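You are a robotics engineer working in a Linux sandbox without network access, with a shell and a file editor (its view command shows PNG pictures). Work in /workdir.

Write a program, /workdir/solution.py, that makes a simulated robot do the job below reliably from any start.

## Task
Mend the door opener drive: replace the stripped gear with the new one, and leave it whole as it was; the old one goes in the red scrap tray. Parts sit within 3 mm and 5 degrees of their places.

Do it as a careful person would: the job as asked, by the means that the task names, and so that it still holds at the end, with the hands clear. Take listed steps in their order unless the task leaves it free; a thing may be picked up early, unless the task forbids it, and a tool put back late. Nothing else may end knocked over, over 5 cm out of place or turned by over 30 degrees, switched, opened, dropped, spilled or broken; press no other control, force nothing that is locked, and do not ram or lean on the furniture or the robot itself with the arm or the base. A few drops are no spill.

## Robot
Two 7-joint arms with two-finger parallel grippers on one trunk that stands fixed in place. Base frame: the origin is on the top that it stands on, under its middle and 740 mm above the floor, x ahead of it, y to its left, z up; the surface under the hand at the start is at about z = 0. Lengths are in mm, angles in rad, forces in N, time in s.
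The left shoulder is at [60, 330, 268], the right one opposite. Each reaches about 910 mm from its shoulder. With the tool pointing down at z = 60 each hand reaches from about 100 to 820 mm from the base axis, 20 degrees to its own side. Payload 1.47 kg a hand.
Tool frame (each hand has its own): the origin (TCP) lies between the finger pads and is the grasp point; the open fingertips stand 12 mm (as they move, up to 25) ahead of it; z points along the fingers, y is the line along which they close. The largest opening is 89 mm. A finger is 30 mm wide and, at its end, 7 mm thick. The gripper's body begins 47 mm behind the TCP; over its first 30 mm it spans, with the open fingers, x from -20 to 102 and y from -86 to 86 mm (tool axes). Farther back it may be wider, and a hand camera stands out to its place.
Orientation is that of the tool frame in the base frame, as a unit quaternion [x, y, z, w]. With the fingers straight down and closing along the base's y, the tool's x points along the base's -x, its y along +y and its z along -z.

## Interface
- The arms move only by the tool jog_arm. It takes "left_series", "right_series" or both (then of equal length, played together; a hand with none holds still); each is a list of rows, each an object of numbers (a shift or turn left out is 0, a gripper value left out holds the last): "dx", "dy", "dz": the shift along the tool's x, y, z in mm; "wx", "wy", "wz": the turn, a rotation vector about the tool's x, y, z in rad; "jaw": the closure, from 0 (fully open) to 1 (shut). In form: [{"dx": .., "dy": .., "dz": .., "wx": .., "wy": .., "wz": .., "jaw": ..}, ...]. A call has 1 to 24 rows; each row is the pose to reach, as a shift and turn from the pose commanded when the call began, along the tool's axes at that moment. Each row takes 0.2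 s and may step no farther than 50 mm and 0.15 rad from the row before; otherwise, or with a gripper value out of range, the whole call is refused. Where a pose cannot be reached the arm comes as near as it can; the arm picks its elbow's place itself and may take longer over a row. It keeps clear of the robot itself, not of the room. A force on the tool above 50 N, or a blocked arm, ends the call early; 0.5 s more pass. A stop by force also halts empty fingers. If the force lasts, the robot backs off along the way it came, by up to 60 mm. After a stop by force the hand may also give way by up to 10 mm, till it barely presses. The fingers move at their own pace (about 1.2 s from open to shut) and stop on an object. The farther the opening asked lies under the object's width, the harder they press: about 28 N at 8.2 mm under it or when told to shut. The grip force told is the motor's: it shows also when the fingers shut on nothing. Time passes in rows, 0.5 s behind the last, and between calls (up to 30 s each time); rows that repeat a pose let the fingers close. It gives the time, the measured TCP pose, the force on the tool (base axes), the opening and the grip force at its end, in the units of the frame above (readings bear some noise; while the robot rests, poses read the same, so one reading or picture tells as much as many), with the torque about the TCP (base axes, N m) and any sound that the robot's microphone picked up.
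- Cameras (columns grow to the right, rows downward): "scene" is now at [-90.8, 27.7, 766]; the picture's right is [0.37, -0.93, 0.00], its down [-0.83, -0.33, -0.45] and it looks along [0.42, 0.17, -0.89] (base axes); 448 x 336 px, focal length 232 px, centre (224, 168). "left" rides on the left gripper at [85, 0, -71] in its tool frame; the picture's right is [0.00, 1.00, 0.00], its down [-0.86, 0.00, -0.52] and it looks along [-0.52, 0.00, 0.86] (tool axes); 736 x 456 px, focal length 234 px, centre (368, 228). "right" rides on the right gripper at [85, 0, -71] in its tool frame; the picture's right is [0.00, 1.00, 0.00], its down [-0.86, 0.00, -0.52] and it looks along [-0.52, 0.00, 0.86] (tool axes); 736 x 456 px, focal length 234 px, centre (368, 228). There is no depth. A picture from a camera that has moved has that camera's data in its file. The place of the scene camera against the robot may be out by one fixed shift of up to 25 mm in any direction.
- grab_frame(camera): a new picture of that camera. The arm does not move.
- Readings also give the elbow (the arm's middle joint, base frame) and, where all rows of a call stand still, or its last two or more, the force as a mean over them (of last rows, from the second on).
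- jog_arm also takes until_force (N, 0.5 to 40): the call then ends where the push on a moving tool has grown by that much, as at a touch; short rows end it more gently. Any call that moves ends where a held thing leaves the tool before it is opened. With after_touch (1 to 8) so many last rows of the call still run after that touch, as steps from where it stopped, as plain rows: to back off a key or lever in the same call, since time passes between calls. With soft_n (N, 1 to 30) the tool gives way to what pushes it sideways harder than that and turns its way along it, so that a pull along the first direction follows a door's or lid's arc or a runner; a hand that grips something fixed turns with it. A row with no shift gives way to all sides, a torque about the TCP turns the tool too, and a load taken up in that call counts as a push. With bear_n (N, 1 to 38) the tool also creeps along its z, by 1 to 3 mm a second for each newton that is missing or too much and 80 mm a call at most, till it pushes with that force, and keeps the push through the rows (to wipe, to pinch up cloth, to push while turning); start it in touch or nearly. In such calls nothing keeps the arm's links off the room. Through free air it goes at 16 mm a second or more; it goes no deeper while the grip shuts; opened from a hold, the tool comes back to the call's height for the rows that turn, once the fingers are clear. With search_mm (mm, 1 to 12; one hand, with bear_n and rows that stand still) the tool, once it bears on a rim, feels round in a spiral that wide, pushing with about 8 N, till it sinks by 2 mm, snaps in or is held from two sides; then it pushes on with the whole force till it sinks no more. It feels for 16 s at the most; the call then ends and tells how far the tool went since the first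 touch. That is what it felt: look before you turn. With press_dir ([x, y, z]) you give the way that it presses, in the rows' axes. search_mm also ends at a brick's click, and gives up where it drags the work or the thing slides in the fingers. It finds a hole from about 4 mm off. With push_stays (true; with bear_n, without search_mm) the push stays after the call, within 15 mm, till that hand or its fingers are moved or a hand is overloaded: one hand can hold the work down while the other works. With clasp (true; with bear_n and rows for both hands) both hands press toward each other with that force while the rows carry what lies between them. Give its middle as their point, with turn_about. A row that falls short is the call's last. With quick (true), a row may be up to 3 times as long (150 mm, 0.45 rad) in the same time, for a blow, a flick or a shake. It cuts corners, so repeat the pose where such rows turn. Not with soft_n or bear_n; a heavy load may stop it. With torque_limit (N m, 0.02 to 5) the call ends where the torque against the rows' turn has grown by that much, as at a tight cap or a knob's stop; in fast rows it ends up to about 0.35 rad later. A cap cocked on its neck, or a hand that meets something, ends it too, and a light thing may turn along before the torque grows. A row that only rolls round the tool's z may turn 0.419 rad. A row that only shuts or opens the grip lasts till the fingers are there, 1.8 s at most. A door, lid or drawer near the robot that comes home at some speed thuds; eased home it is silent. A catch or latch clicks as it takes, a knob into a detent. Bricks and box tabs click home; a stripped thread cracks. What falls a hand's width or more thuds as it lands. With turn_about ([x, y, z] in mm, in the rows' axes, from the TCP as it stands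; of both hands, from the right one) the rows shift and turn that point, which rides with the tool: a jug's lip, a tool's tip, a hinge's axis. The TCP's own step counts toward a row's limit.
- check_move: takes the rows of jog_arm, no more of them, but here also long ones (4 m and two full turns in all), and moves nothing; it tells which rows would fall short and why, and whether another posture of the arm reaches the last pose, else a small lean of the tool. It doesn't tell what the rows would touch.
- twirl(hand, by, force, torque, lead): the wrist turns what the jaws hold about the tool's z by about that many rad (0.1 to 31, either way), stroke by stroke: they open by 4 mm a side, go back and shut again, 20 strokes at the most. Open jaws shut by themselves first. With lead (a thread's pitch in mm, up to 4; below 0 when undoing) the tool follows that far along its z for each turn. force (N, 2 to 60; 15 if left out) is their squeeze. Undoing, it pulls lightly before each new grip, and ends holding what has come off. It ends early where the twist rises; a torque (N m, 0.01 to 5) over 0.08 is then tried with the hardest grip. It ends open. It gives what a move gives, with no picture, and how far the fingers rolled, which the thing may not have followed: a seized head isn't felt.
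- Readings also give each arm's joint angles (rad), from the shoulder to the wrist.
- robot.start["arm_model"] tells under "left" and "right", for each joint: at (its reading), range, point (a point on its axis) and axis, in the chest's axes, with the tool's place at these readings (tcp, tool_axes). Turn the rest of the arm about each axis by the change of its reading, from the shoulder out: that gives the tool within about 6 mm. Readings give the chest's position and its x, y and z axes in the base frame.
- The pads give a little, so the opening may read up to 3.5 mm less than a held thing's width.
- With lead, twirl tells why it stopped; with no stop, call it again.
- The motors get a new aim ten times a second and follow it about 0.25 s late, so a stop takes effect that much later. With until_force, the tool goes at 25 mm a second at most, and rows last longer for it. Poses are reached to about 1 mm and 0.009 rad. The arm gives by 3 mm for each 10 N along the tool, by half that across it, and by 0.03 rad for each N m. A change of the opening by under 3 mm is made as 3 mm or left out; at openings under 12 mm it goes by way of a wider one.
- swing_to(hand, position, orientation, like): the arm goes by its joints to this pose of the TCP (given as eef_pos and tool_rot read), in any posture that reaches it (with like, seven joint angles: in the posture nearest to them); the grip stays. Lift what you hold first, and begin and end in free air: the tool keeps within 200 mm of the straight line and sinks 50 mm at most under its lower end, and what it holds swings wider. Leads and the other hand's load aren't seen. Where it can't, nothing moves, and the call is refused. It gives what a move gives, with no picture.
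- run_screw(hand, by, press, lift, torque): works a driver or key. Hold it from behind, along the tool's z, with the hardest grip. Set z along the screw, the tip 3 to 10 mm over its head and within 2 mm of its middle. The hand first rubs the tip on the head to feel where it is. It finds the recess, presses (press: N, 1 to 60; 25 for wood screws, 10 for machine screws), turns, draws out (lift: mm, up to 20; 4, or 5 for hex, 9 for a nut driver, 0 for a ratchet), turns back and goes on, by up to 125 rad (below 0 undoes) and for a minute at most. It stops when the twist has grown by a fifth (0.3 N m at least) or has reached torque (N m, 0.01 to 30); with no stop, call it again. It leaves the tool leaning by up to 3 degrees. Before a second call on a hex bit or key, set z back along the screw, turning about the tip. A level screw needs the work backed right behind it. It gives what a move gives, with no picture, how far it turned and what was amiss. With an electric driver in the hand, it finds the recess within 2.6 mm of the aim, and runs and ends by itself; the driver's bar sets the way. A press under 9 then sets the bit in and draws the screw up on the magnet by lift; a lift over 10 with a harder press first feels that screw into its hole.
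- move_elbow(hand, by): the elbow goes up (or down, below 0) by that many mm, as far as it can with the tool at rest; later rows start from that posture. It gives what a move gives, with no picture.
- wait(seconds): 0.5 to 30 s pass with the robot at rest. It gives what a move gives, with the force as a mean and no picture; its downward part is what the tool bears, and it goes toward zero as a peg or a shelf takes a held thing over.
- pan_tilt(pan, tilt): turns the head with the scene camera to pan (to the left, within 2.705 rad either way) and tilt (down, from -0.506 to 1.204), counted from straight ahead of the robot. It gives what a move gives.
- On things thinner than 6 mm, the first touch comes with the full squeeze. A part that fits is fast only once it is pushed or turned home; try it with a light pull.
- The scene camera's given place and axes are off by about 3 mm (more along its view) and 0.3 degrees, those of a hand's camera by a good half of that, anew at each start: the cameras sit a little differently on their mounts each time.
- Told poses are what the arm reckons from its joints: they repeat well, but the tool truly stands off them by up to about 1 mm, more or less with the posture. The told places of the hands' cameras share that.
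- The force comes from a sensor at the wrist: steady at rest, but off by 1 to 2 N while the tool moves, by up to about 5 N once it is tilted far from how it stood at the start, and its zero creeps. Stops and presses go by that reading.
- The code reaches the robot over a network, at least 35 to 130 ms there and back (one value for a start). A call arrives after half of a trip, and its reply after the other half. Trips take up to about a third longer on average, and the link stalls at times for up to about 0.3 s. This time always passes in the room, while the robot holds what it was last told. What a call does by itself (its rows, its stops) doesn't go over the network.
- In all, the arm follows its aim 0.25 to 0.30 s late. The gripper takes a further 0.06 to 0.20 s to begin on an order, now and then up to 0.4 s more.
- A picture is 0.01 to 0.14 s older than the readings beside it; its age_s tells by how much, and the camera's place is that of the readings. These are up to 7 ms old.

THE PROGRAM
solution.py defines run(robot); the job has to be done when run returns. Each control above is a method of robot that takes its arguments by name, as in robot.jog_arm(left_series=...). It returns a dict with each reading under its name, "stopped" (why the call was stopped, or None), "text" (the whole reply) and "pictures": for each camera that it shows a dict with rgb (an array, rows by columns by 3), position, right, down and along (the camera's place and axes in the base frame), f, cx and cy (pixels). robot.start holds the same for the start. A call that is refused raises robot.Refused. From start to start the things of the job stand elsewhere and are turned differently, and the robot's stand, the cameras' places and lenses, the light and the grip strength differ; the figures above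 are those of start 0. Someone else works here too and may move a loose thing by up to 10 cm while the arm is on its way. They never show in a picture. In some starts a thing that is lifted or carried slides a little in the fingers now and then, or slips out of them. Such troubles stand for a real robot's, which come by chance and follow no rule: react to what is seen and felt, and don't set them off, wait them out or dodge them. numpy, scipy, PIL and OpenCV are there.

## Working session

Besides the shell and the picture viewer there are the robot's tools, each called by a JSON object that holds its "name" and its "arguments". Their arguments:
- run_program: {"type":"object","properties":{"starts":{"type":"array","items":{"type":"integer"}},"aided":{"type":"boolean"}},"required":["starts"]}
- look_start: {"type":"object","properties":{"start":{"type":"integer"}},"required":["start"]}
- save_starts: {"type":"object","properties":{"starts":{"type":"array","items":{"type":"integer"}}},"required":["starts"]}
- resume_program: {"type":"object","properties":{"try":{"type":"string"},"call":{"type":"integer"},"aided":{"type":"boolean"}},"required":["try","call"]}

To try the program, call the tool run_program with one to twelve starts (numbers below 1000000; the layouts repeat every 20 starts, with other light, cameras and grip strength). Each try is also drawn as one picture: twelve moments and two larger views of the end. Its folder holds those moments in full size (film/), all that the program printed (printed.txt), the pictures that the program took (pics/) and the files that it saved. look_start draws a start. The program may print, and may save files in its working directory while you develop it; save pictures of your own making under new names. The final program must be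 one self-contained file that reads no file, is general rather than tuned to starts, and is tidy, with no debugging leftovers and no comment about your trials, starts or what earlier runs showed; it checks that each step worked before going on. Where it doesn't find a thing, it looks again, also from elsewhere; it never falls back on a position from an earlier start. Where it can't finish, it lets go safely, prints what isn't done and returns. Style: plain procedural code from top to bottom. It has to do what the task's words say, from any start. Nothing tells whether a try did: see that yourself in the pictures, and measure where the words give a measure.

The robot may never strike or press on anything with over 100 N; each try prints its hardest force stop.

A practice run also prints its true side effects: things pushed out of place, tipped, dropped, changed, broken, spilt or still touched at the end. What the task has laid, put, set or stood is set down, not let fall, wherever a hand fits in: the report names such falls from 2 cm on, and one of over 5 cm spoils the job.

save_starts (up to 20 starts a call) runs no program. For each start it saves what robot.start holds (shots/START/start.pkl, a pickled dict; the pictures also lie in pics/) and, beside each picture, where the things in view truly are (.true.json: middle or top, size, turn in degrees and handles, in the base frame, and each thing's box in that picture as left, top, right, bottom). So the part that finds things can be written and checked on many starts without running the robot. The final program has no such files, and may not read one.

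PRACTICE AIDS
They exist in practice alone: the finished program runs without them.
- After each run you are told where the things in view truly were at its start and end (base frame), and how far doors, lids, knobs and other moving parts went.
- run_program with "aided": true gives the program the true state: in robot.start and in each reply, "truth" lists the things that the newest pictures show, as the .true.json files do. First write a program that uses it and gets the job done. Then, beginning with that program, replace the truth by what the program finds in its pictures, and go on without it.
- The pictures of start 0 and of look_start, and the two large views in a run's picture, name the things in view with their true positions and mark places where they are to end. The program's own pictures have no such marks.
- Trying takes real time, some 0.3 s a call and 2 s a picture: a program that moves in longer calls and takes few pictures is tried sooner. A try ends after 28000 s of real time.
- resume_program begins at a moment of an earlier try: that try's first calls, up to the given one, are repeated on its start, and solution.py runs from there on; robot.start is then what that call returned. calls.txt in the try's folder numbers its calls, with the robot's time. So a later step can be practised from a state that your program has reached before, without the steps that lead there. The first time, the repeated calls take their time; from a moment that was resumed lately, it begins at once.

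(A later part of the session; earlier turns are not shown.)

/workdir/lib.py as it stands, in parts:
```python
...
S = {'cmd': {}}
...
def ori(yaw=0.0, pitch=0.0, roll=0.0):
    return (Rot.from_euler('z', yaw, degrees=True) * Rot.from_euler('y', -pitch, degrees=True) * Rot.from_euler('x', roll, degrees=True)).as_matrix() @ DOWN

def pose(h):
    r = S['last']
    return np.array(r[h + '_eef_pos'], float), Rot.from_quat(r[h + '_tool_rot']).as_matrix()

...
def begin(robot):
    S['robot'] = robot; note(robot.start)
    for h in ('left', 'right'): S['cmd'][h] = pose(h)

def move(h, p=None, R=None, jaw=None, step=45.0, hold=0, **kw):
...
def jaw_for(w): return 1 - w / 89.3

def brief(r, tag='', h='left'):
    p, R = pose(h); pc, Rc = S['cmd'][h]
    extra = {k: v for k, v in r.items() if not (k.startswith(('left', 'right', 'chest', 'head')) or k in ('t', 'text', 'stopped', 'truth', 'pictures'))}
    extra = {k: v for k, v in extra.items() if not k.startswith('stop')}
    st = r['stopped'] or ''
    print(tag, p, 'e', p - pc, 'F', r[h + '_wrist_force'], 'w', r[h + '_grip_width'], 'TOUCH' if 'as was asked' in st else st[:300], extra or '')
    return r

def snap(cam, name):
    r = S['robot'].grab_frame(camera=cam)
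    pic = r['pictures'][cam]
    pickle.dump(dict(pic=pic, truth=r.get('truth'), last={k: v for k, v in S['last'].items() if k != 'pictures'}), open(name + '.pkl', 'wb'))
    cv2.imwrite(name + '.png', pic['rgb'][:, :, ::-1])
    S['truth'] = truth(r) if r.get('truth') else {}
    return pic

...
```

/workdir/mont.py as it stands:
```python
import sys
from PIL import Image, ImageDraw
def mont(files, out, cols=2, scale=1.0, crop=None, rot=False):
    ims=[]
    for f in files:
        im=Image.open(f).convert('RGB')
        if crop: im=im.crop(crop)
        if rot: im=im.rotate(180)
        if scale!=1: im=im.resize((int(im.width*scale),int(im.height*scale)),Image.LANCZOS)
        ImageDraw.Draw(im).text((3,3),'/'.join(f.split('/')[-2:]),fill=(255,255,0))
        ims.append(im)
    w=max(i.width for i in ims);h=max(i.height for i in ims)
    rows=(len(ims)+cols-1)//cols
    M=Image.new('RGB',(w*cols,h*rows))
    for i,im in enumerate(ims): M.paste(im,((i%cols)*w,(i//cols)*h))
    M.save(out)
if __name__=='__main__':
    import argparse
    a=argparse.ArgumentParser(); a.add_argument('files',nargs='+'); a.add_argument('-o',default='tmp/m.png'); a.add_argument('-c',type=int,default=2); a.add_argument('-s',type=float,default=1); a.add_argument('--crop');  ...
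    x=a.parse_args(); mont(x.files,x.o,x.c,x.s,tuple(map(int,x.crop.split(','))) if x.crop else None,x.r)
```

```bash
cd /workdir; cat runs/005_start0/printed.txt | cut -c1-160 | head -62
```

```text
===== red shaft cap
lift [379.4 250.3 135.6] e [-0.6  0.3  0.1] F [0.5, -0.1, -0.2] w 20.8  {'heard': 'pop'}
try (0, 1) [380.1 250.8 124.8] e [ 0.1 -0.2  0. ] F [0.1, -0.5, 0.3] w 20.8 TOUCH 
try (0, 1.5) [380.1 250.9 124.9] e [ 0.1 -0.6  0. ] F [0.1, -0.4, 0.5] w 20.8 TOUCH 
try (0, 2) [380.4 251.3 125.3] e [ 0.4 -0.7  0. ] F [-0.1, -0.6, 0.8] w 20.8 TOUCH 
try (0, 3) [379.7 253.4 126.9] e [-0.3  0.4  0. ] F [0.6, 0.1, 0.7] w 20.8 TOUCH 
try (1.5, 0) [381.3 250.1 124.5] e [-0.2  0.1  0. ] F [0.2, 0.1, 0.6] w 20.8 TOUCH 
try (2.5, 0) [382.1 250.5 125.7] e [-0.4  0.5  0. ] F [0.1, -0.1, 0.2] w 20.8 TOUCH 
try (0, -2) [380.4 248.7 125.5] e [0.4 0.7 0. ] F [0.2, 0.5, 0.4] w 20.8 TOUCH 
{'name': 'red shaft cap', 'centre': [379.0, 248.0, 116.0], 'size': [21.0, 21.0, 15.0], 'yaw': -90.0, 'tilt': 0, 'foot_top_z': [108.0, 123.0]}
touch [280.3 130.1  27.8] e [0.3 0.1 0. ] F [0.4, 0.0, 0.2] w 20.8 TOUCH 
===== blue limit pinion
lift [379.8 250.3 135.5] e [-0.2  0.3  0.5] F [0.4, 0.1, 0.2] w 29.6  
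try (0, 1) [380.  250.7 118.3] e [ 0.  -0.3  0.3] F [0.6, -0.4, 0.4] w 29.6  
try (0, 1.5) [380.3 251.  124.4] e [ 0.3 -0.5  0. ] F [-0.2, -0.5, 0.6] w 29.6 TOUCH 
try (0, 2) [380.4 251.6 125. ] e [ 0.4 -0.4  0. ] F [0.0, 0.0, 0.5] w 29.6 TOUCH 
try (0, 3) [380.3 252.9 125.7] e [ 0.3 -0.1  0. ] F [0.3, -0.1, 0.5] w 29.6 TOUCH 
try (1.5, 0) [381.2 250.4 124.8] e [-0.3  0.4  0. ] F [0.4, 0.3, 0.1] w 29.6 TOUCH 
try (2.5, 0) [382.3 250.5 125.7] e [-0.2  0.5  0. ] F [0.0, 0.5, 0.3] w 29.6 TOUCH 
try (0, -2) [380.2 247.9 125.6] e [ 0.2 -0.1  0. ] F [0.6, 0.0, 0.7] w 29.6 TOUCH 
{'name': 'blue limit pinion', 'centre': [379.0, 248.0, 116.0], 'size': [30.0, 30.0, 14.0], 'yaw': -90.0, 'tilt': 0, 'foot_top_z': [109.0, 123.0]}
touch [210.1 119.5  26.6] e [ 0.1 -0.5  0. ] F [0.4, 0.0, 0.4] w 29.6 TOUCH 
===== bearing bridge
lift [379.4 250.3 134.1] e [-0.6  0.3 -0.4] F [0.5, 0.1, -0.5] w 30.0  {'heard': 'pop'}
try (0, 1) [379.7 250.8 116.9] e [-0.3 -0.2 -0.6] F [0.9, -0.6, -0.6] w 30.0  
try (0, 1.5) [380.2 250.9 124. ] e [ 0.2 -0.6  0. ] F [0.1, -1.0, -1.0] w 30.0 TOUCH 
try (0, 2) [380.3 251.8 125. ] e [ 0.3 -0.2  0. ] F [0.2, -0.9, 0.1] w 30.0 TOUCH 
try (0, 3) [379.8 252.8 125.6] e [-0.2 -0.2  0. ] F [0.3, 0.4, 0.2] w 30.0 TOUCH 
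try (1.5, 0) [381.4 250.3 124.6] e [-0.1  0.3  0. ] F [-0.2, 0.5, 0.1] w 30.0 TOUCH 
try (2.5, 0) [382.6 249.9 125.5] e [ 0.1 -0.1  0. ] F [-0.1, 0.5, 0.1] w 30.0 TOUCH 
try (0, -2) [380.3 247.9 125.7] e [ 0.3 -0.1  0. ] F [0.1, -0.2, 0.2] w 30.0 TOUCH 
{'name': 'bearing bridge', 'centre': [380.0, 248.0, 118.0], 'size': [136.0, 30.0, 20.0], 'yaw': -90.0, 'tilt': 0, 'foot_top_z': [108.0, 128.0]}
touch [439.9 520.   26.7] e [-0.1  0.   0. ] F [0.2, 0.1, -0.2] w 30.0 TOUCH 
===== bronze thrust collar
lift [379.3 249.8 134.9] e [-0.7 -0.2 -0.1] F [0.3, -0.1, -0.7] w 22.8  
try (0, 1) [380.3 250.2 117.5] e [ 0.3 -0.8 -0.5] F [1.0, -2.9, 0.6] w 22.8  
try (0, 1.5) [380.2 250.7 124.4] e [ 0.2 -0.8  0. ] F [0.5, -2.4, 0.9] w 22.8 TOUCH 
try (0, 2) [380.4 250.9 124.6] e [ 0.4 -1.1  0. ] F [0.1, -0.6, 0.0] w 22.8 TOUCH 
try (0, 3) [380.1 252.7 125.3] e [ 0.1 -0.3  0. ] F [0.3, 0.4, 0.6] w 22.8 TOUCH 
try (1.5, 0) [381.6 250.  124.6] e [0.1 0.  0. ] F [-0.3, 0.0, 0.2] w 22.8 TOUCH 
try (2.5, 0) [382.3 250.1 125.3] e [-0.2  0.1  0. ] F [-0.8, -0.1, 0.8] w 22.8 TOUCH 
try (0, -2) [380.3 248.7 124.2] e [0.3 0.7 0. ] F [0.1, 0.7, 0.0] w 22.8 TOUCH 
{'name': 'bronze thrust collar', 'centre': [379.0, 248.0, 115.0], 'size': [23.0, 23.0, 12.0], 'yaw': -90.0, 'tilt': 1, 'foot_top_z': [109.0, 121.0]}
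touch [300.3 519.6  26.4] e [ 0.3 -0.4  0. ] F [0.2, -0.4, 0.5] w 22.8 TOUCH 
===== stripped gear
lift [380.  249.6 151.4] e [ 0.  -0.4 -0.1] F [0.1, -0.1, -0.9] w 26.0  
try (0, 1) [380.1 250.3 134.9] e [ 0.1 -0.7  0.4] F [0.5, -3.1, 0.5] w 26.0  
try (0, 1.5) [380.1 250.9 140.5] e [ 0.1 -0.6  0. ] F [0.1, -0.7, 0.4] w 26.0 TOUCH 
try (0, 2) [379.8 252.1 141.2] e [-0.2  0.1  0. ] F [0.7, -1.4, -0.1] w 26.0 TOUCH 
try (0, 3) [380.1 252.8 142. ] e [ 0.1 -0.2  0. ] F [-0.1, -1.1, 0.0] w 26.0 TOUCH 
try (1.5, 0) [381.3 250.3 140.3] e [-0.2  0.3  0. ] F [-0.2, -0.1, 0.1] w 26.0 TOUCH 
try (2.5, 0) [381.8 250.2 141.1] e [-0.7  0.2  0. ] F [-0.2, 0.2, -0.1] w 26.0 TOUCH 
try (0, -2) [380.1 249.1 140.5] e [0.1 1.1 0. ] F [-0.3, 1.0, 0.2] w 26.0 TOUCH 
{'name': 'stripped gear', 'centre': [379.0, 248.0, 123.0], 'size': [71.0, 71.0, 30.0], 'yaw': -90.0, 'tilt': 1, 'foot_top_z': [108.0, 139.0]}
touch [261.2 -34.6  47.8] e [0.2 0.4 0. ] F [0.2, -0.3, 0.1] w 26.0 TOUCH 
===== new gear
{'name': 'new gear', 'centre': [361.0, 436.0, 15.0], 'size': [71.0, 71.0, 30.0], 'yaw': 72.0, 'tilt': 0, 'foot_top_z': [0.0, 30.0]}
grip [360.3 436.3  43.6] e [-0.7  0.3  0.1] F [0.3, -0.2, 0.0] w 25.2  
{'name': 'new gear', 'centre': [354.0, 452.0, 15.0], 'size': [71.0, 71.0, 30.0], 'yaw': 75.0, 'tilt': 0, 'foot_top_z': [0.0, 30.0]}
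insert [380.3 250.2 123.6] e [0.3 0.2 0. ] F [0.2, 0.4, 0.9] w 0.0 TOUCH 
{'name': 'new gear', 'centre': [354.0, 452.0, 15.0], 'size': [71.0, 71.0, 30.0], 'yaw': 75.0, 'tilt': 0, 'foot_top_z': [0.0, 30.0]}
===== bronze thrust collar
```

```bash
cd /workdir; sed -n 62,70p runs/005_start0/printed.txt | cut -c1-160; R=runs/005_start0; python3 mont.py $R/q4_{a,b}.png $R/q3_{a,b}.png $R/q2_{a,b}.png $R/q1_{a,b}.png $R/q0_{a,b}.png -o tmp/m.png -r -c 5 --crop 218,110,518,400 -s 1; grep -n "" $R/calls.txt | sed -n '160,185p' | tr '\n' ';'
```

```text
===== bronze thrust collar
{'name': 'bronze thrust collar', 'centre': [300.0, 520.0, 6.0], 'size': [23.0, 23.0, 12.0], 'yaw': -90.0, 'tilt': 0, 'foot_top_z': [0.0, 12.0]}
grip [300.2 520.3  26.3] e [ 0.2  0.3 -0.7] F [0.4, 0.0, 0.3] w 22.8  
{'name': 'bronze thrust collar', 'centre': [380.0, 250.0, 114.0], 'size': [23.0, 23.0, 12.0], 'yaw': -90.0, 'tilt': 0, 'foot_top_z': [108.0, 120.0]}
insert [380.2 250.3  75.9] e [ 0.2  0.3 -0.1] F [0.1, 0.0, -0.1] w 22.8  
{'name': 'bronze thrust collar', 'centre': [380.0, 250.0, 56.0], 'size': [23.0, 23.0, 12.0], 'yaw': -90.0, 'tilt': 1, 'foot_top_z': [50.0, 62.0]}
===== bearing bridge
{'name': 'bearing bridge', 'centre': [440.0, 519.0, 10.0], 'size': [136.0, 30.0, 20.0], 'yaw': -90.0, 'tilt': 0, 'foot_top_z': [0.0, 20.0]}
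grip [440.5 519.5  25.7] e [ 0.5 -0.5 -0.8] F [0.3, 0.0, -0.1] w 30.0  
160:160 252.6 s jog_arm;161:161 253.7 s jog_arm;162:162 254.9 s jog_arm;163:163 258.4 s jog_arm;164:164 260.4 s jog_arm;165:165 260.4 s grab_frame;166:166 262.4 s jog_arm;167:167 263.8 s jog_arm;168:168 265.7 s jog_arm;169:169 267.4 s jog_arm;170:170 268.4 s jog_arm;171:171 268.4 s grab_frame;172:172 270.8 s jog_arm;173:173 270.9 s grab_frame;174:174 272.3 s jog_arm;175:175 273.6 s jog_arm;176:176 276.4 s jog_arm;177:177 278.3 s jog_arm;178:178 278.4 s grab_frame;179:179 280.4 s jog_arm;180:180 281.9 s jog_arm;181:181 284.5 s jog_arm;182:182 287.2 s jog_arm;183:183 289.2 s jog_arm;184:184 289.2 s grab_frame;185:185 292.8 s jog_arm;
```

View /workdir/tmp/m.png

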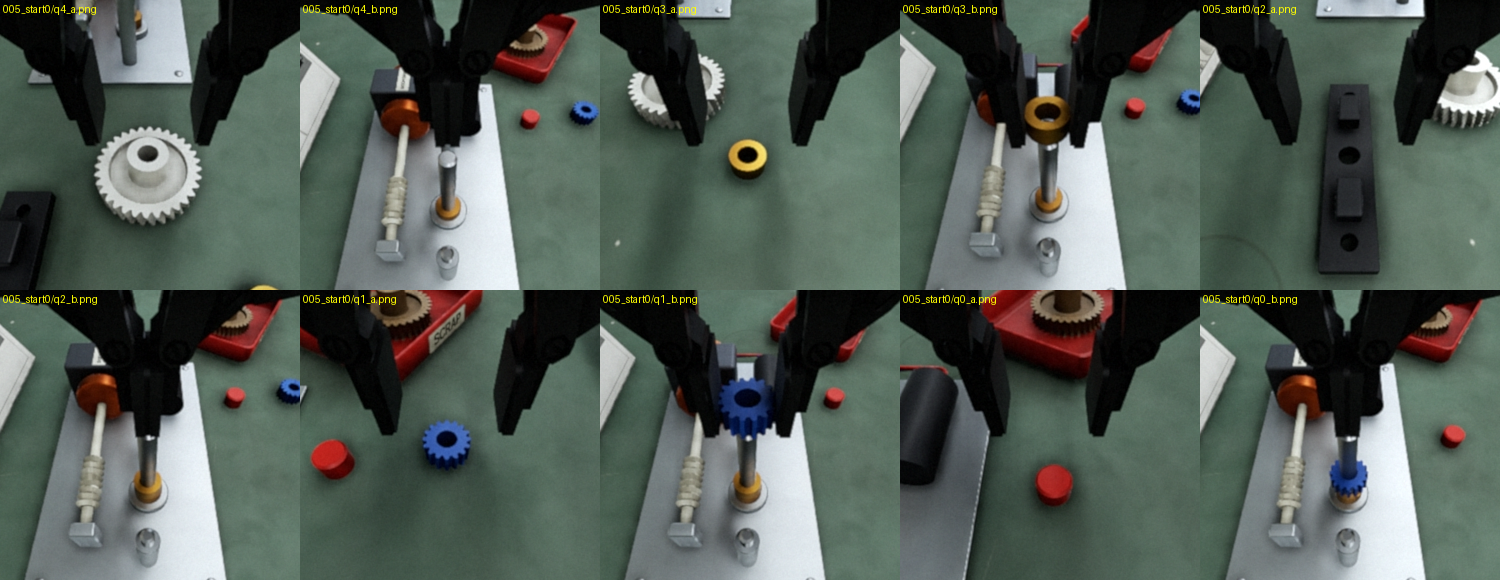

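```bash
cd /workdir; cat > e5.py <<'EOF'
def run(robot):
    begin(robot)
    h = 'left'; R = ori(-90)
    Z = lambda z: np.array([0, 0, z])
    q = np.array([361, 436, 0.]); c = np.array([380, 250, 0.])
    brief(robot.start, 'begin')
    r = brief(move(h, q + Z(170), R, step=25), 'up'); print(r['text'][:600] if r['stopped'] else '')
    snap(h, 'a'); print(S['truth'].get('new gear'))
    r = brief(move(h, c + Z(170), R), 'over'); print(r['text'][:600] if r['stopped'] else '')
    snap(h, 'b'); print(S['truth'].get('new gear'))
EOF
cat lib.py e5.py > solution.py; ls runs/005_start0/film
```

```text
00_0s.png
01_23s.png
02_40s.png
03_66s.png
04_88s.png
05_106s.png
06_135s.png
07_161s.png
08_201s.png
09_248s.png
10_293s.png
11_360s.png
```

{"name": "resume_program", "arguments": {"try": "005_start0", "call": 167, "aided": true}}

```text
start 0: the program ran to its end; ended at 268 s after 4 calls; force stops 0; side effects: none; picture: runs/006_start0/film.png
truly, at the start (base frame, mm): new gear middle [361.0, 436.0, 15.0], turned 72.0 degrees; blue limit pinion middle [380.0, 250.0, 82.0], turned -90.0 degrees; bearing bridge middle [380.0, 250.0, 75.0], turned -90.0 degrees; red shaft cap middle [380.0, 250.0, 97.0], turned -90.0 degrees; stripped gear middle [380.0, 250.0, 37.0], turned -90.0 degrees; scrap tray top [261.0, -35.0, 4.0], turned -121.0 degrees; red scrap tray middle [261.0, -35.0, 13.0], turned -121.0 degrees; leaflet middle [641.0, 255.0, 133.0], turned -93.0 degrees
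truly, at the end (base frame, mm): new gear middle [363.0, 436.0, 15.0], turned 74.0 degrees; bronze thrust collar middle [300.0, 520.0, 6.0], turned -90.0 degrees; blue limit pinion middle [210.0, 119.0, 7.0], turned -90.0 degrees; bearing bridge middle [440.0, 519.0, 10.0], turned -90.0 degrees; red shaft cap middle [280.0, 130.0, 8.0], turned -90.0 degrees; stripped gear middle [261.0, -34.0, 19.0], turned -95.0 degrees; scrap tray top [261.0, -35.0, 4.0], turned -121.0 degrees; leaflet middle [641.0, 255.0, 133.0], turned -93.0 degrees; red scrap tray middle [261.0, -35.0, 13.0], turned -121.0 degrees
5236, 3.15905], [-3.05433, 3.05433], [-1.65806, 3.10669], [-3.05433, 3.05433]], 'point': [[60.0, 330.0, 0.0], [60.0, 330.0, 0.0], [-19.8, 229.7, 263.5], [20.4, 255.3, 285.5], [305.8, 459.4, 301.4], [305.8, 459.4, 301.4], [366.4, 505.4, 204.4]], 'axis': [[0.0, 0.0, -1.0], [-0.7823, 0.6229, 0.0], [0.2724, 0.3422, -0.8993], [-0.5816, 0.8031, 0.1294], [-0.784, -0.5958, 0.1744], [-0.6052, 0.7961, -0.001], [-0.0012, 0.0004, 1.0]], 'slides': [False, False, False, False, False, False, False], 'tcp': [366.5, 505.3, 54.6], 'tool_axes': [[-1.0, -0.0007, -0.0012], [-0.0007, 1.0, -0.0004], [0.0012, -0.0004, -1.0]]}, 'right': {'at': [0.5524, 0.1686, 0.16389, 1.50238, -0.02862, 1.47411, -2.42671], 'range': [[-3.05433, 3.05433], [-2.02458, 2.05949], [-3.05433, 3.05433], [-0.05236, 3.15905], [-3.05433, 3.05433], [-1.65806, 3.10669], [-3.05433, 3.05433]], 'point': [[60.0, -330.0, 0.0], [60.0, -330.0, 0.0], [101.8, -304.2, 288.9], [140.8, -270.1, 280.2], [404.9, -42.9, 323.8], [404.9, -42.9, 323.8], [462.2, 6.9, 226.7]], 'axis': [[0.0, 0.0, 1.0], [-0.5247, 0.8513, 0.0], [0.1428, 0.088, 0.9858], [-0.6546, 0.7555, 0.0274], [0.7504, 0.6538, -0.0977], [-0.657, 0.7539, -0.0012], [-0.0001, -0.0016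, -1.0]], 'slides': [False, False, False, False, False, False, False], 'tcp': [462.2, 6.7, 76.9], 'tool_axes': [[-1.0, -0.002, 0.0001], [-0.002, 1.0, -0.0016], [-0.0001, -0.0016, -1.0]]}}}
up [360.9 436.4 170.6] e [0. 0. 0.] F [0.4, 0.2, -0.2] w 0.0 stopped in row 6 (left hand): the held thing left the tool; the commanded pose is now the measured one {'heard': 'thud'}
t: 265.7
left_eef_pos: [360.9, 436.4, 170.6]
left_tool_rot: [0.707, 0.707, 0.001, 0.0]
left_wrist_force: [0.4, 0.2, -0.2]
left_torque: [-0.05, 0.05, -0.02]
left_grip_width: 0.0
left_finger_force: 11.2
left_joint angles: [-0.344, -0.45, 0.005, 2.646, 0.002, 0.944, 1.23]
left_elbow: [-16.0, 302.8, 555.0]
right_eef_pos: [462.4, 6.5, 344.7]
right_tool_rot: [-0.001, 1.0, -0.001, 0.0]
right_wrist_force: [-0.2, -0.1, 0.1]
right_torque: [0.0, -0.03, 0.0]
right_grip_width: 88.8
right_finger_force: 0.0
right_joint angles: [0.55, 0.169, 0.166, 1.503, -0.03, 1.475, -2.426]
right_elbow: [141.1, -270.0, 548
{'name': 'new gear', 'centre': [363.0, 436.0, 15.0], 'size': [71.0, 71.0, 30.0], 'yaw': 74.0, 'tilt': 0, 'foot_top_z': [0.0, 30.0]}
over [379.8 250.  170.2] e [-0.2  0.   0.2] F [-0.1, -0.1, 0.3] w 0.0  

{'name': 'new gear', 'centre': [363.0, 436.0, 15.0], 'size': [71.0, 71.0, 30.0], 'yaw': 74.0, 'tilt': 0, 'foot_top_z': [0.0, 30.0]}
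```

```bash
cd /workdir; sed -i "s/or k in ('t', 'text', 'stopped', 'truth', 'pictures')/or k in ('t', 'text', 'stopped', 'truth', 'pictures', 'arm_model')/" lib.py; cat > e5.py <<'EOF'
def run(robot):
    begin(robot)
    h = 'left'; R = ori(-90)
    Z = lambda z: np.array([0, 0, z])
    q = np.array([361, 436, 0.]); c = np.array([380, 250, 0.])
    brief(robot.start, 'begin')
    for k, z in enumerate([50, 60, 70, 80, 95, 110, 130, 150, 170, 170]):
        r = brief(move(h, q + Z(z), R, step=10), 'up %.1f' % S['last']['t'])
        snap(h, 'a%d' % k); t = S['truth'].get('new gear'); print('    ', r['left_finger_force'], t and (t['centre'], t['tilt']))
EOF
cat lib.py e5.py > solution.py
```

```text
(no output)
```

{"name": "resume_program", "arguments": {"try": "005_start0", "call": 167, "aided": true}}

```text
start 0: the program ran to its end; ended at 275 s after 20 calls; force stops 0; side effects: gear new is still touched; picture: runs/007_start0/film.png
truly, at the start (base frame, mm): new gear middle [361.0, 436.0, 15.0], turned 72.0 degrees; blue limit pinion middle [380.0, 250.0, 82.0], turned -90.0 degrees; bearing bridge middle [380.0, 250.0, 75.0], turned -90.0 degrees; red shaft cap middle [380.0, 250.0, 97.0], turned -90.0 degrees; stripped gear middle [380.0, 250.0, 37.0], turned -90.0 degrees; scrap tray top [261.0, -35.0, 4.0], turned -121.0 degrees; red scrap tray middle [261.0, -35.0, 13.0], turned -121.0 degrees; leaflet middle [641.0, 255.0, 133.0], turned -93.0 degrees
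truly, at the end (base frame, mm): new gear middle [361.0, 436.0, 142.0], turned 73.0 degrees; bronze thrust collar middle [300.0, 520.0, 6.0], turned -90.0 degrees; blue limit pinion middle [210.0, 119.0, 7.0], turned -90.0 degrees; bearing bridge middle [440.0, 519.0, 10.0], turned -90.0 degrees; red shaft cap middle [280.0, 130.0, 8.0], turned -90.0 degrees; stripped gear middle [261.0, -34.0, 19.0], turned -95.0 degrees; scrap tray top [261.0, -35.0, 4.0], turned -121.0 degrees; leaflet middle [641.0, 255.0, 133.0], turned -93.0 degrees; red scrap tray middle [261.0, -35.0, 13.0], turned -121.0 degrees
begin [360.5 436.3  43.6] e [0. 0. 0.] F [0.3, -0.2, 0.0] w 25.2  
up 264.6 [361.5 435.6  49.9] e [ 0.5 -0.4 -0.1] F [0.1, 0.4, -0.9] w 25.2  
     28.4 ([361.0, 435.0, 21.0], 0)
up 265.6 [361.3 435.4  59.8] e [ 0.3 -0.6 -0.2] F [0.4, 0.0, -0.9] w 25.2  
     27.9 ([361.0, 435.0, 31.0], 0)
up 266.6 [361.6 435.3  70. ] e [ 0.6 -0.7  0. ] F [0.1, 0.1, -0.8] w 25.2  
     28.0 ([361.0, 435.0, 41.0], 0)
up 267.7 [361.3 435.4  80. ] e [ 0.3 -0.6  0. ] F [0.1, -0.1, -0.7] w 25.2  
     27.8 ([361.0, 435.0, 51.0], 0)
up 268.9 [361.2 435.7  95.1] e [ 0.2 -0.3  0.1] F [0.0, 0.1, -0.7] w 25.2  
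     27.8 ([361.0, 435.0, 67.0], 0)
up 269.9 [361.2 435.5 110.3] e [ 0.2 -0.5  0.3] F [0.1, 0.1, -0.9] w 25.2  
     28.2 ([361.0, 435.0, 82.0], 0)
up 271.1 [360.9 436.2 130.1] e [-0.1  0.2  0.1] F [0.2, -0.2, -0.7] w 25.2  
     27.8 ([361.0, 436.0, 102.0], 0)
up 272.4 [361.6 436.3 150. ] e [0.6 0.3 0. ] F [0.1, -0.3, -0.8] w 25.2  
     27.5 ([362.0, 436.0, 121.0], 0)
up 273.6 [361.1 436.1 170.1] e [0.1 0.1 0.1] F [0.1, 0.2, -0.7] w 25.2  
     27.3 ([361.0, 436.0, 142.0], 0)
up 274.4 [361.4 436.1 170.2] e [0.4 0.1 0.2] F [0.0, 0.0, -0.6] w 25.2  
     27.6 ([361.0, 436.0, 142.0], 0)
```

```bash
cd /workdir
cat > e6.py <<'EOF'
def run(robot):
    begin(robot)
    h = 'left'; R = ori(-90)
    Z = lambda z: np.array([0, 0, z])
    c = np.array([380, 250, 0.])
    print(robot.check_move(left_series=[dict(dx=-200, dy=-200, dz=120)]))
    print(robot.check_move(left_series=[dict(dx=-100, dy=0, dz=20)]))
    move(h, c + Z(160), R, step=12)
    top = 148
    for mode, off in [('search', (3, 0)), ('search', (0, 3.5)), ('search', (-2, -2)), ('push', (1.8, 0)), ('push', (0, 2.2)), ('soft', (1.8, 0)), ('soft', (0, 2.2)), ('bear', (0, 2.2)), ('bearsoft', (0, 2.2))]:
        o = np.array([off[0], off[1], 0])
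        print('--', mode, off)
        move(h, c + o + Z(top), R, step=5)
        brief(move(h, c + o + Z(top - 14), step=1.5, until_force=3), 'touch')
        t0 = S['last']['t']
        if mode == 'search': r = move(h, hold=2, bear_n=8, search_mm=5)
        if mode == 'push': r = move(h, c + o + Z(top - 18), step=1, until_force=15)
        if mode == 'soft': r = move(h, c + o + Z(top - 18), step=1, until_force=12, soft_n=1.5)
        if mode == 'bear': r = move(h, hold=5, bear_n=10)
        if mode == 'bearsoft': r = move(h, hold=5, bear_n=8, soft_n=1)
        brief(r, 'after %.1fs' % (r['t'] - t0))
        snap(h, 'x'); t = S['truth'].get('new gear'); print('    ', t and (t['centre'], t['tilt']))
        p = pose(h)[0]
        move(h, [p[0], p[1], top], R, step=8)
    move(h, c + Z(top), R, step=5)
    brief(move(h, c + Z(top - 14), step=1.5, until_force=3), 'touch')
    brief(move(h, c + Z(60), step=4, until_force=6), 'down')
    snap(h, 'x'); t = S['truth'].get('new gear'); print('    ', t and (t['centre'], t['tilt']))
EOF
cat lib.py e6.py > solution.py; tail -2 runs/007_start0/calls.txt
```

```text
186 274.4 s jog_arm
187 274.5 s grab_frame
```

{"name": "resume_program", "arguments": {"try": "007_start0", "call": 187, "aided": true}}

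```text
start 0: the program ran to its end; ended at 360 s after 52 calls; force stops 0; side effects: gear new is still touched; picture: runs/008_start0/film.png
truly, at the start (base frame, mm): new gear middle [361.0, 436.0, 15.0], turned 72.0 degrees; blue limit pinion middle [380.0, 250.0, 82.0], turned -90.0 degrees; bearing bridge middle [380.0, 250.0, 75.0], turned -90.0 degrees; red shaft cap middle [380.0, 250.0, 97.0], turned -90.0 degrees; stripped gear middle [380.0, 250.0, 37.0], turned -90.0 degrees; scrap tray top [261.0, -35.0, 4.0], turned -121.0 degrees; red scrap tray middle [261.0, -35.0, 13.0], turned -121.0 degrees; leaflet middle [641.0, 255.0, 133.0], turned -93.0 degrees
truly, at the end (base frame, mm): new gear middle [380.0, 250.0, 112.0], turned 73.0 degrees; bronze thrust collar middle [300.0, 520.0, 6.0], turned -90.0 degrees; blue limit pinion middle [210.0, 119.0, 7.0], turned -90.0 degrees; bearing bridge middle [440.0, 519.0, 10.0], turned -90.0 degrees; red shaft cap middle [280.0, 130.0, 8.0], turned -90.0 degrees; stripped gear middle [261.0, -34.0, 19.0], turned -95.0 degrees; scrap tray top [261.0, -35.0, 4.0], turned -121.0 degrees; leaflet middle [641.0, 255.0, 133.0], turned -93.0 degrees; red scrap tray middle [261.0, -35.0, 13.0], turned -121.0 degrees
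[-0.7  0.1  0. ] F [-0.3, 0.3, 0.1] w 25.2 TOUCH 
after 6.9s [380.2 250.   65.6] e [0. 0. 0.] F [-0.3, 0.2, 0.8] w 25.2 stopped in row 3 (left hand): it sank and bears again, or is held from two sides; the commanded pose is now the measured one {'the left tool went since the first touch': [-2.2, -0.1, -76.1]}
     ([380.0, 250.0, 37.0], 0)
-- search (0, 3.5)
touch [380.3 253.8 142.6] e [0.3 0.3 0. ] F [0.1, -0.2, 0.5] w 25.2 TOUCH 
after 8.2s [380.5 250.2  65.5] e [0. 0. 0.] F [0.3, 0.1, 0.5] w 25.2 stopped in row 3 (left hand): it sank and bears again, or is held from two sides; the commanded pose is now the measured one {'the left tool went since the first touch': [-0.4, -3.4, -77.1]}
     ([380.0, 250.0, 37.0], 0)
-- search (-2, -2)
touch [378.7 248.1 142. ] e [0.7 0.1 0. ] F [0.6, 0.8, 0.1] w 25.2 TOUCH 
after 7.2s [380.  250.2  65.5] e [0. 0. 0.] F [0.2, 0.6, 1.3] w 25.2 stopped in row 3 (left hand): it sank and bears again, or is held from two sides; the commanded pose is now the measured one {'the left tool went since the first touch': [0.4, 1.9, -75.5]}
     ([380.0, 250.0, 37.0], 1)
-- push (1.8, 0)
touch [382.1 249.8 141.4] e [ 0.3 -0.2  0. ] F [-0.3, 0.4, -0.3] w 25.2 TOUCH 
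after 2.2s [382.3 249.7 141.2] e [ 0.5 -0.3  0. ] F [-0.2, 0.0, 0.4] w 25.2 TOUCH 
     ([382.0, 250.0, 113.0], 1)
-- push (0, 2.2)
touch [381.2 251.4 141. ] e [ 1.2 -0.8  0. ] F [-0.2, -0.5, 0.3] w 25.2 TOUCH 
after 2.9s [380.8 251.1 130.5] e [ 0.8 -1.1  0.5] F [-0.7, -4.5, 0.8] w 25.2  
     ([380.0, 250.0, 102.0], 1)
-- soft (1.8, 0)
touch [382.4 250.  141.2] e [0.6 0.  0. ] F [0.0, 0.0, 0.2] w 25.2 TOUCH 
after 3.0s [380.8 250.6 129.7] e [0. 0. 0.] F [0.1, -0.1, -0.6] w 25.2  
     ([380.0, 250.0, 101.0], 1)
-- soft (0, 2.2)
touch [380.8 251.3 139.9] e [ 0.8 -0.9  0. ] F [0.1, -0.5, 0.0] w 25.2 TOUCH 
after 2.6s [380.3 250.7 130.5] e [0. 0. 0.] F [0.9, -0.3, -0.5] w 25.2  
     ([380.0, 250.0, 102.0], 1)
-- bear (0, 2.2)
touch [380.7 252.2 140.8] e [0.7 0.  0. ] F [0.2, -1.0, 0.1] w 25.2 TOUCH 
after 1.8s [380.6 251.3 129.5] e [0. 0. 0.] F [1.1, -5.0, 1.9] w 25.2  
     ([380.0, 251.0, 101.0], 2)
-- bearsoft (0, 2.2)
touch [380.3 253.1 141. ] e [0.3 0.9 0. ] F [0.7, -0.7, 0.1] w 25.2 TOUCH 
after 1.7s [380.2 251.3 131.1] e [0. 0. 0.] F [0.6, -0.3, -0.2] w 25.2  
     ([380.0, 251.0, 103.0], 3)
touch [380.3 250.6 140.5] e [0.3 0.6 0. ] F [0.5, 0.8, 0.0] w 25.2 TOUCH 
down [380.4 250.6 139.7] e [0.4 0.6 0. ] F [0.4, 0.4, -0.7] w 25.2 TOUCH 
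     ([380.0, 250.0, 112.0], 2)
```

```bash
cd /workdir; cut -c1-420 runs/008_start0/printed.txt | head -30
```

```text
{'stopped': None, 'text': 'left hand would fall short: row 1 (row 1: joint 2, 4 at its end (1 is at the shoulder); short by 67.0 mm and 0.0 rad; another posture of the arm reaches the last pose)', 'left hand would fall short': 'row 1 (row 1: joint 2, 4 at its end (1 is at the shoulder); short by 67.0 mm and 0.0 rad; another posture of the arm reaches the last pose)', 'truth': [{'name': 'new gear', 'centre': [361.0, 4
{'stopped': None, 'text': 'every row is in reach', 'every row is in reach': '', 'truth': [{'name': 'new gear', 'centre': [361.0, 436.0, 142.0], 'size': [71.0, 71.0, 30.0], 'yaw': 73.0, 'tilt': 0, 'foot_top_z': [127.0, 157.0]}, {'name': 'bronze thrust collar', 'centre': [300.0, 520.0, 6.0], 'size': [23.0, 23.0, 12.0], 'yaw': -90.0, 'tilt': 0, 'foot_top_z': [0.0, 12.0]}, {'name': 'blue limit pinion', 'centre': [210.0, 
-- search (3, 0)
touch [382.3 250.1 141.7] e [-0.7  0.1  0. ] F [-0.3, 0.3, 0.1] w 25.2 TOUCH 
after 6.9s [380.2 250.   65.6] e [0. 0. 0.] F [-0.3, 0.2, 0.8] w 25.2 stopped in row 3 (left hand): it sank and bears again, or is held from two sides; the commanded pose is now the measured one {'the left tool went since the first touch': [-2.2, -0.1, -76.1]}
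     ([380.0, 250.0, 37.0], 0)
-- search (0, 3.5)
touch [380.3 253.8 142.6] e [0.3 0.3 0. ] F [0.1, -0.2, 0.5] w 25.2 TOUCH 
after 8.2s [380.5 250.2  65.5] e [0. 0. 0.] F [0.3, 0.1, 0.5] w 25.2 stopped in row 3 (left hand): it sank and bears again, or is held from two sides; the commanded pose is now the measured one {'the left tool went since the first touch': [-0.4, -3.4, -77.1]}
     ([380.0, 250.0, 37.0], 0)
-- search (-2, -2)
touch [378.7 248.1 142. ] e [0.7 0.1 0. ] F [0.6, 0.8, 0.1] w 25.2 TOUCH 
after 7.2s [380.  250.2  65.5] e [0. 0. 0.] F [0.2, 0.6, 1.3] w 25.2 stopped in row 3 (left hand): it sank and bears again, or is held from two sides; the commanded pose is now the measured one {'the left tool went since the first touch': [0.4, 1.9, -75.5]}
     ([380.0, 250.0, 37.0], 1)
-- push (1.8, 0)
touch [382.1 249.8 141.4] e [ 0.3 -0.2  0. ] F [-0.3, 0.4, -0.3] w 25.2 TOUCH 
after 2.2s [382.3 249.7 141.2] e [ 0.5 -0.3  0. ] F [-0.2, 0.0, 0.4] w 25.2 TOUCH 
     ([382.0, 250.0, 113.0], 1)
-- push (0, 2.2)
touch [381.2 251.4 141. ] e [ 1.2 -0.8  0. ] F [-0.2, -0.5, 0.3] w 25.2 TOUCH 
after 2.9s [380.8 251.1 130.5] e [ 0.8 -1.1  0.5] F [-0.7, -4.5, 0.8] w 25.2  
     ([380.0, 250.0, 102.0], 1)
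-- soft (1.8, 0)
touch [382.4 250.  141.2] e [0.6 0.  0. ] F [0.0, 0.0, 0.2] w 25.2 TOUCH 
after 3.0s [380.8 250.6 129.7] e [0. 0. 0.] F [0.1, -0.1, -0.6] w 25.2  
     ([380.0, 250.0, 101.0], 1)
-- soft (0, 2.2)
touch [380.8 251.3 139.9] e [ 0.8 -0.9  0. ] F [0.1, -0.5, 0.0] w 25.2 TOUCH 
after 2.6s [380.3 250.7 130.5] e [0. 0. 0.] F [0.9, -0.3, -0.5] w 25.2  
     ([380.0, 250.0, 102.0], 1)
```

```bash
cd /workdir
cat > e7.py <<'EOF'
def run(robot):
    begin(robot)
    h = 'left'; R = ori(-90)
    Z = lambda z: np.array([0, 0, z])
    c = np.array([380, 250, 0.])
    def tr(name):
        snap(h, 'x'); t = S['truth'].get(name); print('    ', t and (t['centre'], t['tilt'], t['yaw']))
    brief(move(h, hold=2, bear_n=8, search_mm=5), 'search'); tr('new gear')
    move(h, jaw=jaw_for(40)); move(h, c + Z(150), R, step=15)
    parts = [('red shaft cap', 89, 91.5, 21, [280, 130]), ('blue limit pinion', 75, 77, 30, [210, 119.5]), ('bearing bridge', 65, 66.5, 30, [440, 519.5]), ('bronze thrust collar', 52, 54, 24, [300, 520])]
    for i, (name, foot, tip, w, park) in list(enumerate(parts))[::-1]:
        print('=====', name)
        q = np.array(list(park) + [0.0])
        move(h, q + Z(150), R, jaw=jaw_for(w + 20))
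        move(h, q + Z(tip + 25 - foot + 35))
        tr(name)
        move(h, q + Z(tip + 25 - foot), step=5)
        brief(move(h, jaw=1), 'grip')
        top = tip + 25 + 106 - foot
        brief(move(h, q + Z(top + 5), step=10), 'lift')
        o = np.array([1.5, 2.0, 0])
        brief(move(h, c + o + Z(top + 5), step=15), 'over')
        if S['last']['left_grip_width'] < 10: return
        brief(move(h, c + o + Z(top - 14), step=2, until_force=3), 'touch')
        brief(move(h, hold=2, bear_n=8, search_mm=5), 'search'); tr(name)
        if i in (0, 2):
            for k in range(10):
                r = brief(move(h, S['cmd'][h][0] - Z(2)), 'press')
                if r['left_wrist_force'][2] > 32 or 'heard' in r: break
            brief(move(h, pose(h)[0]), 'relax'); tr(name)
            brief(move(h, pose(h)[0] + Z(5), step=1, until_force=3), 'pull'); tr(name)
        move(h, jaw=jaw_for(w + 14))
        move(h, c + Z(150), R, step=15)
    snap(h, 'end')
EOF
cat lib.py e7.py > solution.py; tail -1 runs/008_start0/calls.txt
```

```text
239 359.7 s grab_frame
```

{"name": "resume_program", "arguments": {"try": "008_start0", "call": 239, "aided": true}}

```text
start 0: the program ran to its end; ended at 501 s after 46 calls; force stops 0; side effects: none; picture: runs/009_start0/film.png
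truly, at the start (base frame, mm): new gear middle [361.0, 436.0, 15.0], turned 72.0 degrees; blue limit pinion middle [380.0, 250.0, 82.0], turned -90.0 degrees; bearing bridge middle [380.0, 250.0, 75.0], turned -90.0 degrees; red shaft cap middle [380.0, 250.0, 97.0], turned -90.0 degrees; stripped gear middle [380.0, 250.0, 37.0], turned -90.0 degrees; scrap tray top [261.0, -35.0, 4.0], turned -121.0 degrees; red scrap tray middle [261.0, -35.0, 13.0], turned -121.0 degrees; leaflet middle [641.0, 255.0, 133.0], turned -93.0 degrees
truly, at the end (base frame, mm): new gear middle [343.0, 375.0, 15.0], turned 75.0 degrees; blue limit pinion middle [242.0, 165.0, 7.0], turned -89.0 degrees; bearing bridge middle [380.0, 250.0, 75.0], turned -90.0 degrees; red shaft cap middle [280.0, 130.0, 8.0], turned -90.0 degrees; stripped gear middle [261.0, -34.0, 19.0], turned -95.0 degrees; scrap tray top [261.0, -35.0, 4.0], turned -121.0 degrees; leaflet middle [641.0, 255.0, 133.0], turned -93.0 degrees; red scrap tray middle [261.0, -35.0, 13.0], turned -121.0 degrees
 [363.6 356.9  54.2] e [0. 0. 0.] F [2.2, -0.3, 6.8] w 0.0  {'the left tool went since the first touch': [-1.1, -1.0, 0.0]}
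     ([363.0, 375.0, 15.0], 0, 75.0)
===== bronze thrust collar
     ([300.0, 520.0, 6.0], 0, -90.0)
grip [297.5 520.7  25.3] e [-2.5  0.7 -1.7] F [-1.1, 0.1, 4.2] w 22.8  
lift [296.5 519.5 134.3] e [-3.5 -0.5 -3.7] F [0.3, 0.1, -0.4] w 22.8  
over [379.2 251.3 132.7] e [-2.3 -0.7 -5.3] F [-0.1, -0.4, -0.6] w 22.8  
touch [379.1 251.1 123.8] e [-2.4 -0.9  0. ] F [1.6, -1.4, 0.8] w 22.8 TOUCH 
search [379.6 251.   52.5] e [0. 0. 0.] F [1.7, 0.2, 0.4] w 22.8 stopped in row 3 (left hand): it sank and bears again, or is held from two sides; the commanded pose is now the measured one {'the left tool went since the first touch': [-0.2, 0.2, 0.0]}
     ([380.0, 250.0, 33.0], 1, -89.0)
===== bearing bridge
     ([440.0, 519.0, 10.0], 0, -90.0)
grip [439.7 518.8  26.4] e [-0.3 -0.7 -0.1] F [0.3, -0.2, 0.6] w 30.0  
lift [439.8 518.9 137.5] e [-0.2 -0.6  0. ] F [0.5, -0.2, -0.9] w 30.0  
over [381.3 252.1 137.8] e [-0.2  0.1  0.3] F [0.2, -0.1, -0.6] w 30.0  
touch [381.9 251.2 124.8] e [ 0.4 -0.8  0. ] F [-0.1, -0.6, 0.3] w 30.0 TOUCH 
search [380.8 249.7  92.3] e [0. 0. 0.] F [-0.2, -0.2, 0.9] w 30.0 stopped in row 3 (left hand): it sank and bears again, or is held from two sides; the commanded pose is now the measured one {'the left tool went since the first touch': [-1.2, -1.7, -32.6]}
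     ([380.0, 250.0, 76.0], 0, -90.0)
press [380.9 249.6  92.1] e [ 0.1 -0.1  1.8] F [-2.6, 0.2, 5.3] w 30.0  
press [380.9 249.6  92. ] e [ 0.1 -0.1  3.7] F [-5.5, 0.7, 10.9] w 30.0  
press [380.9 249.6  92. ] e [ 0.1 -0.1  5.7] F [-8.0, 1.4, 16.0] w 30.0  
press [380.9 249.6  91.9] e [ 0.1 -0.1  7.6] F [-10.5, 1.9, 21.2] w 30.0  
press [381.  249.6  91.8] e [ 0.2 -0.1  9.5] F [-11.7, 2.2, 23.9] w 30.0  
press [381.2 249.5  91.5] e [ 0.4 -0.2 11.2] F [-13.6, 2.6, 28.9] w 30.0  
press [380.4 249.6  90.7] e [-0.4 -0.1 12.4] F [-15.9, 3.7, 32.9] w 30.0  {'heard': 'snap'}
relax [380.3 249.6  90.7] e [-0.1  0.   0. ] F [2.6, 1.0, 0.1] w 30.0  
     ([380.0, 250.0, 75.0], 0, -90.0)
pull [380.3 249.6  90.7] e [-0.1  0.  -0. ] F [1.9, 0.9, -0.1] w 30.0 TOUCH 
     ([380.0, 250.0, 75.0], 0, -90.0)
===== blue limit pinion
     ([242.0, 165.0, 7.0], 0, -89.0)
grip [209.9 119.4  28. ] e [-0.1 -0.1  1. ] F [0.2, -0.3, 0.2] w 0.0  
lift [209.9 119.4 139.2] e [-0.1 -0.1  1.2] F [0.5, -0.4, -0.1] w 0.0  
over [382.  252.4 138.2] e [0.5 0.4 0.2] F [0.5, -0.2, -0.1] w 0.0
```

```bash
cd /workdir; sed 's/stopped in row [0-9]* (left hand): //; s/; the commanded pose is now the measured one//' runs/009_start0/printed.txt | cut -c1-220 | head -36
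```

```text
search [363.6 356.9  54.2] e [0. 0. 0.] F [2.2, -0.3, 6.8] w 0.0  {'the left tool went since the first touch': [-1.1, -1.0, 0.0]}
     ([363.0, 375.0, 15.0], 0, 75.0)
===== bronze thrust collar
     ([300.0, 520.0, 6.0], 0, -90.0)
grip [297.5 520.7  25.3] e [-2.5  0.7 -1.7] F [-1.1, 0.1, 4.2] w 22.8  
lift [296.5 519.5 134.3] e [-3.5 -0.5 -3.7] F [0.3, 0.1, -0.4] w 22.8  
over [379.2 251.3 132.7] e [-2.3 -0.7 -5.3] F [-0.1, -0.4, -0.6] w 22.8  
touch [379.1 251.1 123.8] e [-2.4 -0.9  0. ] F [1.6, -1.4, 0.8] w 22.8 TOUCH 
search [379.6 251.   52.5] e [0. 0. 0.] F [1.7, 0.2, 0.4] w 22.8 it sank and bears again, or is held from two sides {'the left tool went since the first touch': [-0.2, 0.2, 0.0]}
     ([380.0, 250.0, 33.0], 1, -89.0)
===== bearing bridge
     ([440.0, 519.0, 10.0], 0, -90.0)
grip [439.7 518.8  26.4] e [-0.3 -0.7 -0.1] F [0.3, -0.2, 0.6] w 30.0  
lift [439.8 518.9 137.5] e [-0.2 -0.6  0. ] F [0.5, -0.2, -0.9] w 30.0  
over [381.3 252.1 137.8] e [-0.2  0.1  0.3] F [0.2, -0.1, -0.6] w 30.0  
touch [381.9 251.2 124.8] e [ 0.4 -0.8  0. ] F [-0.1, -0.6, 0.3] w 30.0 TOUCH 
search [380.8 249.7  92.3] e [0. 0. 0.] F [-0.2, -0.2, 0.9] w 30.0 it sank and bears again, or is held from two sides {'the left tool went since the first touch': [-1.2, -1.7, -32.6]}
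     ([380.0, 250.0, 76.0], 0, -90.0)
press [380.9 249.6  92.1] e [ 0.1 -0.1  1.8] F [-2.6, 0.2, 5.3] w 30.0  
press [380.9 249.6  92. ] e [ 0.1 -0.1  3.7] F [-5.5, 0.7, 10.9] w 30.0  
press [380.9 249.6  92. ] e [ 0.1 -0.1  5.7] F [-8.0, 1.4, 16.0] w 30.0  
press [380.9 249.6  91.9] e [ 0.1 -0.1  7.6] F [-10.5, 1.9, 21.2] w 30.0  
press [381.  249.6  91.8] e [ 0.2 -0.1  9.5] F [-11.7, 2.2, 23.9] w 30.0  
press [381.2 249.5  91.5] e [ 0.4 -0.2 11.2] F [-13.6, 2.6, 28.9] w 30.0  
press [380.4 249.6  90.7] e [-0.4 -0.1 12.4] F [-15.9, 3.7, 32.9] w 30.0  {'heard': 'snap'}
relax [380.3 249.6  90.7] e [-0.1  0.   0. ] F [2.6, 1.0, 0.1] w 30.0  
     ([380.0, 250.0, 75.0], 0, -90.0)
pull [380.3 249.6  90.7] e [-0.1  0.  -0. ] F [1.9, 0.9, -0.1] w 30.0 TOUCH 
     ([380.0, 250.0, 75.0], 0, -90.0)
===== blue limit pinion
     ([242.0, 165.0, 7.0], 0, -89.0)
grip [209.9 119.4  28. ] e [-0.1 -0.1  1. ] F [0.2, -0.3, 0.2] w 0.0  
lift [209.9 119.4 139.2] e [-0.1 -0.1  1.2] F [0.5, -0.4, -0.1] w 0.0  
over [382.  252.4 138.2] e [0.5 0.4 0.2] F [0.5, -0.2, -0.1] w 0.0  
```

```bash
cd /workdir
cat > geo.py <<'EOF'
import pickle, numpy as np, cv2
def load(f): return pickle.load(open(f,'rb'))['pic']
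def proj(c,P):
    d=np.asarray(P,float)-c['position']; z=d@c['along']
    return np.stack([c['cx']+c['f']*(d@c['right'])/z-0.5,c['cy']+c['f']*(d@c['down'])/z-0.5],-1)
def ortho(c,x0,x1,y0,y1,z,s=3):
    xs=np.arange(x1,x0,-1/s); ys=np.arange(y1,y0,-1/s)
    X,Y=np.meshgrid(xs,ys,indexing='ij'); uv=proj(c,np.stack([X,Y,np.full_like(X,z)],-1)).astype(np.float32)
    im=cv2.remap(c['rgb'],uv[...,0],uv[...,1],cv2.INTER_CUBIC)
    return im
def grid(im,x1,y1,s,ox,oy,step=20):
    im=im.copy()
    for k in range(-20,20):
        r=int((x1-ox-k*step)*s); cc=int((y1-oy-k*step)*s)
        if 0<=r<im.shape[0]: im[r,::3]=(255,255,0); cv2.putText(im,str(k*step),(2,r-2),0,0.4,(255,255,0))
        if 0<=cc<im.shape[1]: im[::3,cc]=(255,255,0); cv2.putText(im,str(k*step),(cc+2,12),0,0.4,(255,255,0))
    return im
EOF
python3 - <<'EOF'
from geo import *
a=load('runs/002_start0/a0.pkl'); b=load('runs/004_start0/s3.pkl'); a1=load('runs/002_start0/a1.pkl'); s0=load('runs/004_start0/s0.pkl')
ims=[]
for c,z in [(a1,3),(b,3),(a1,85),(b,85)]:
    ims.append(grid(ortho(c,290,480,50,350,z,2.4),480,350,2.4,380,250))
M=np.vstack([np.hstack(ims[:2]),np.hstack(ims[2:])])
cv2.imwrite('tmp/m.png',M[:,:,::-1])
EOF
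```

```text
(no output)
```

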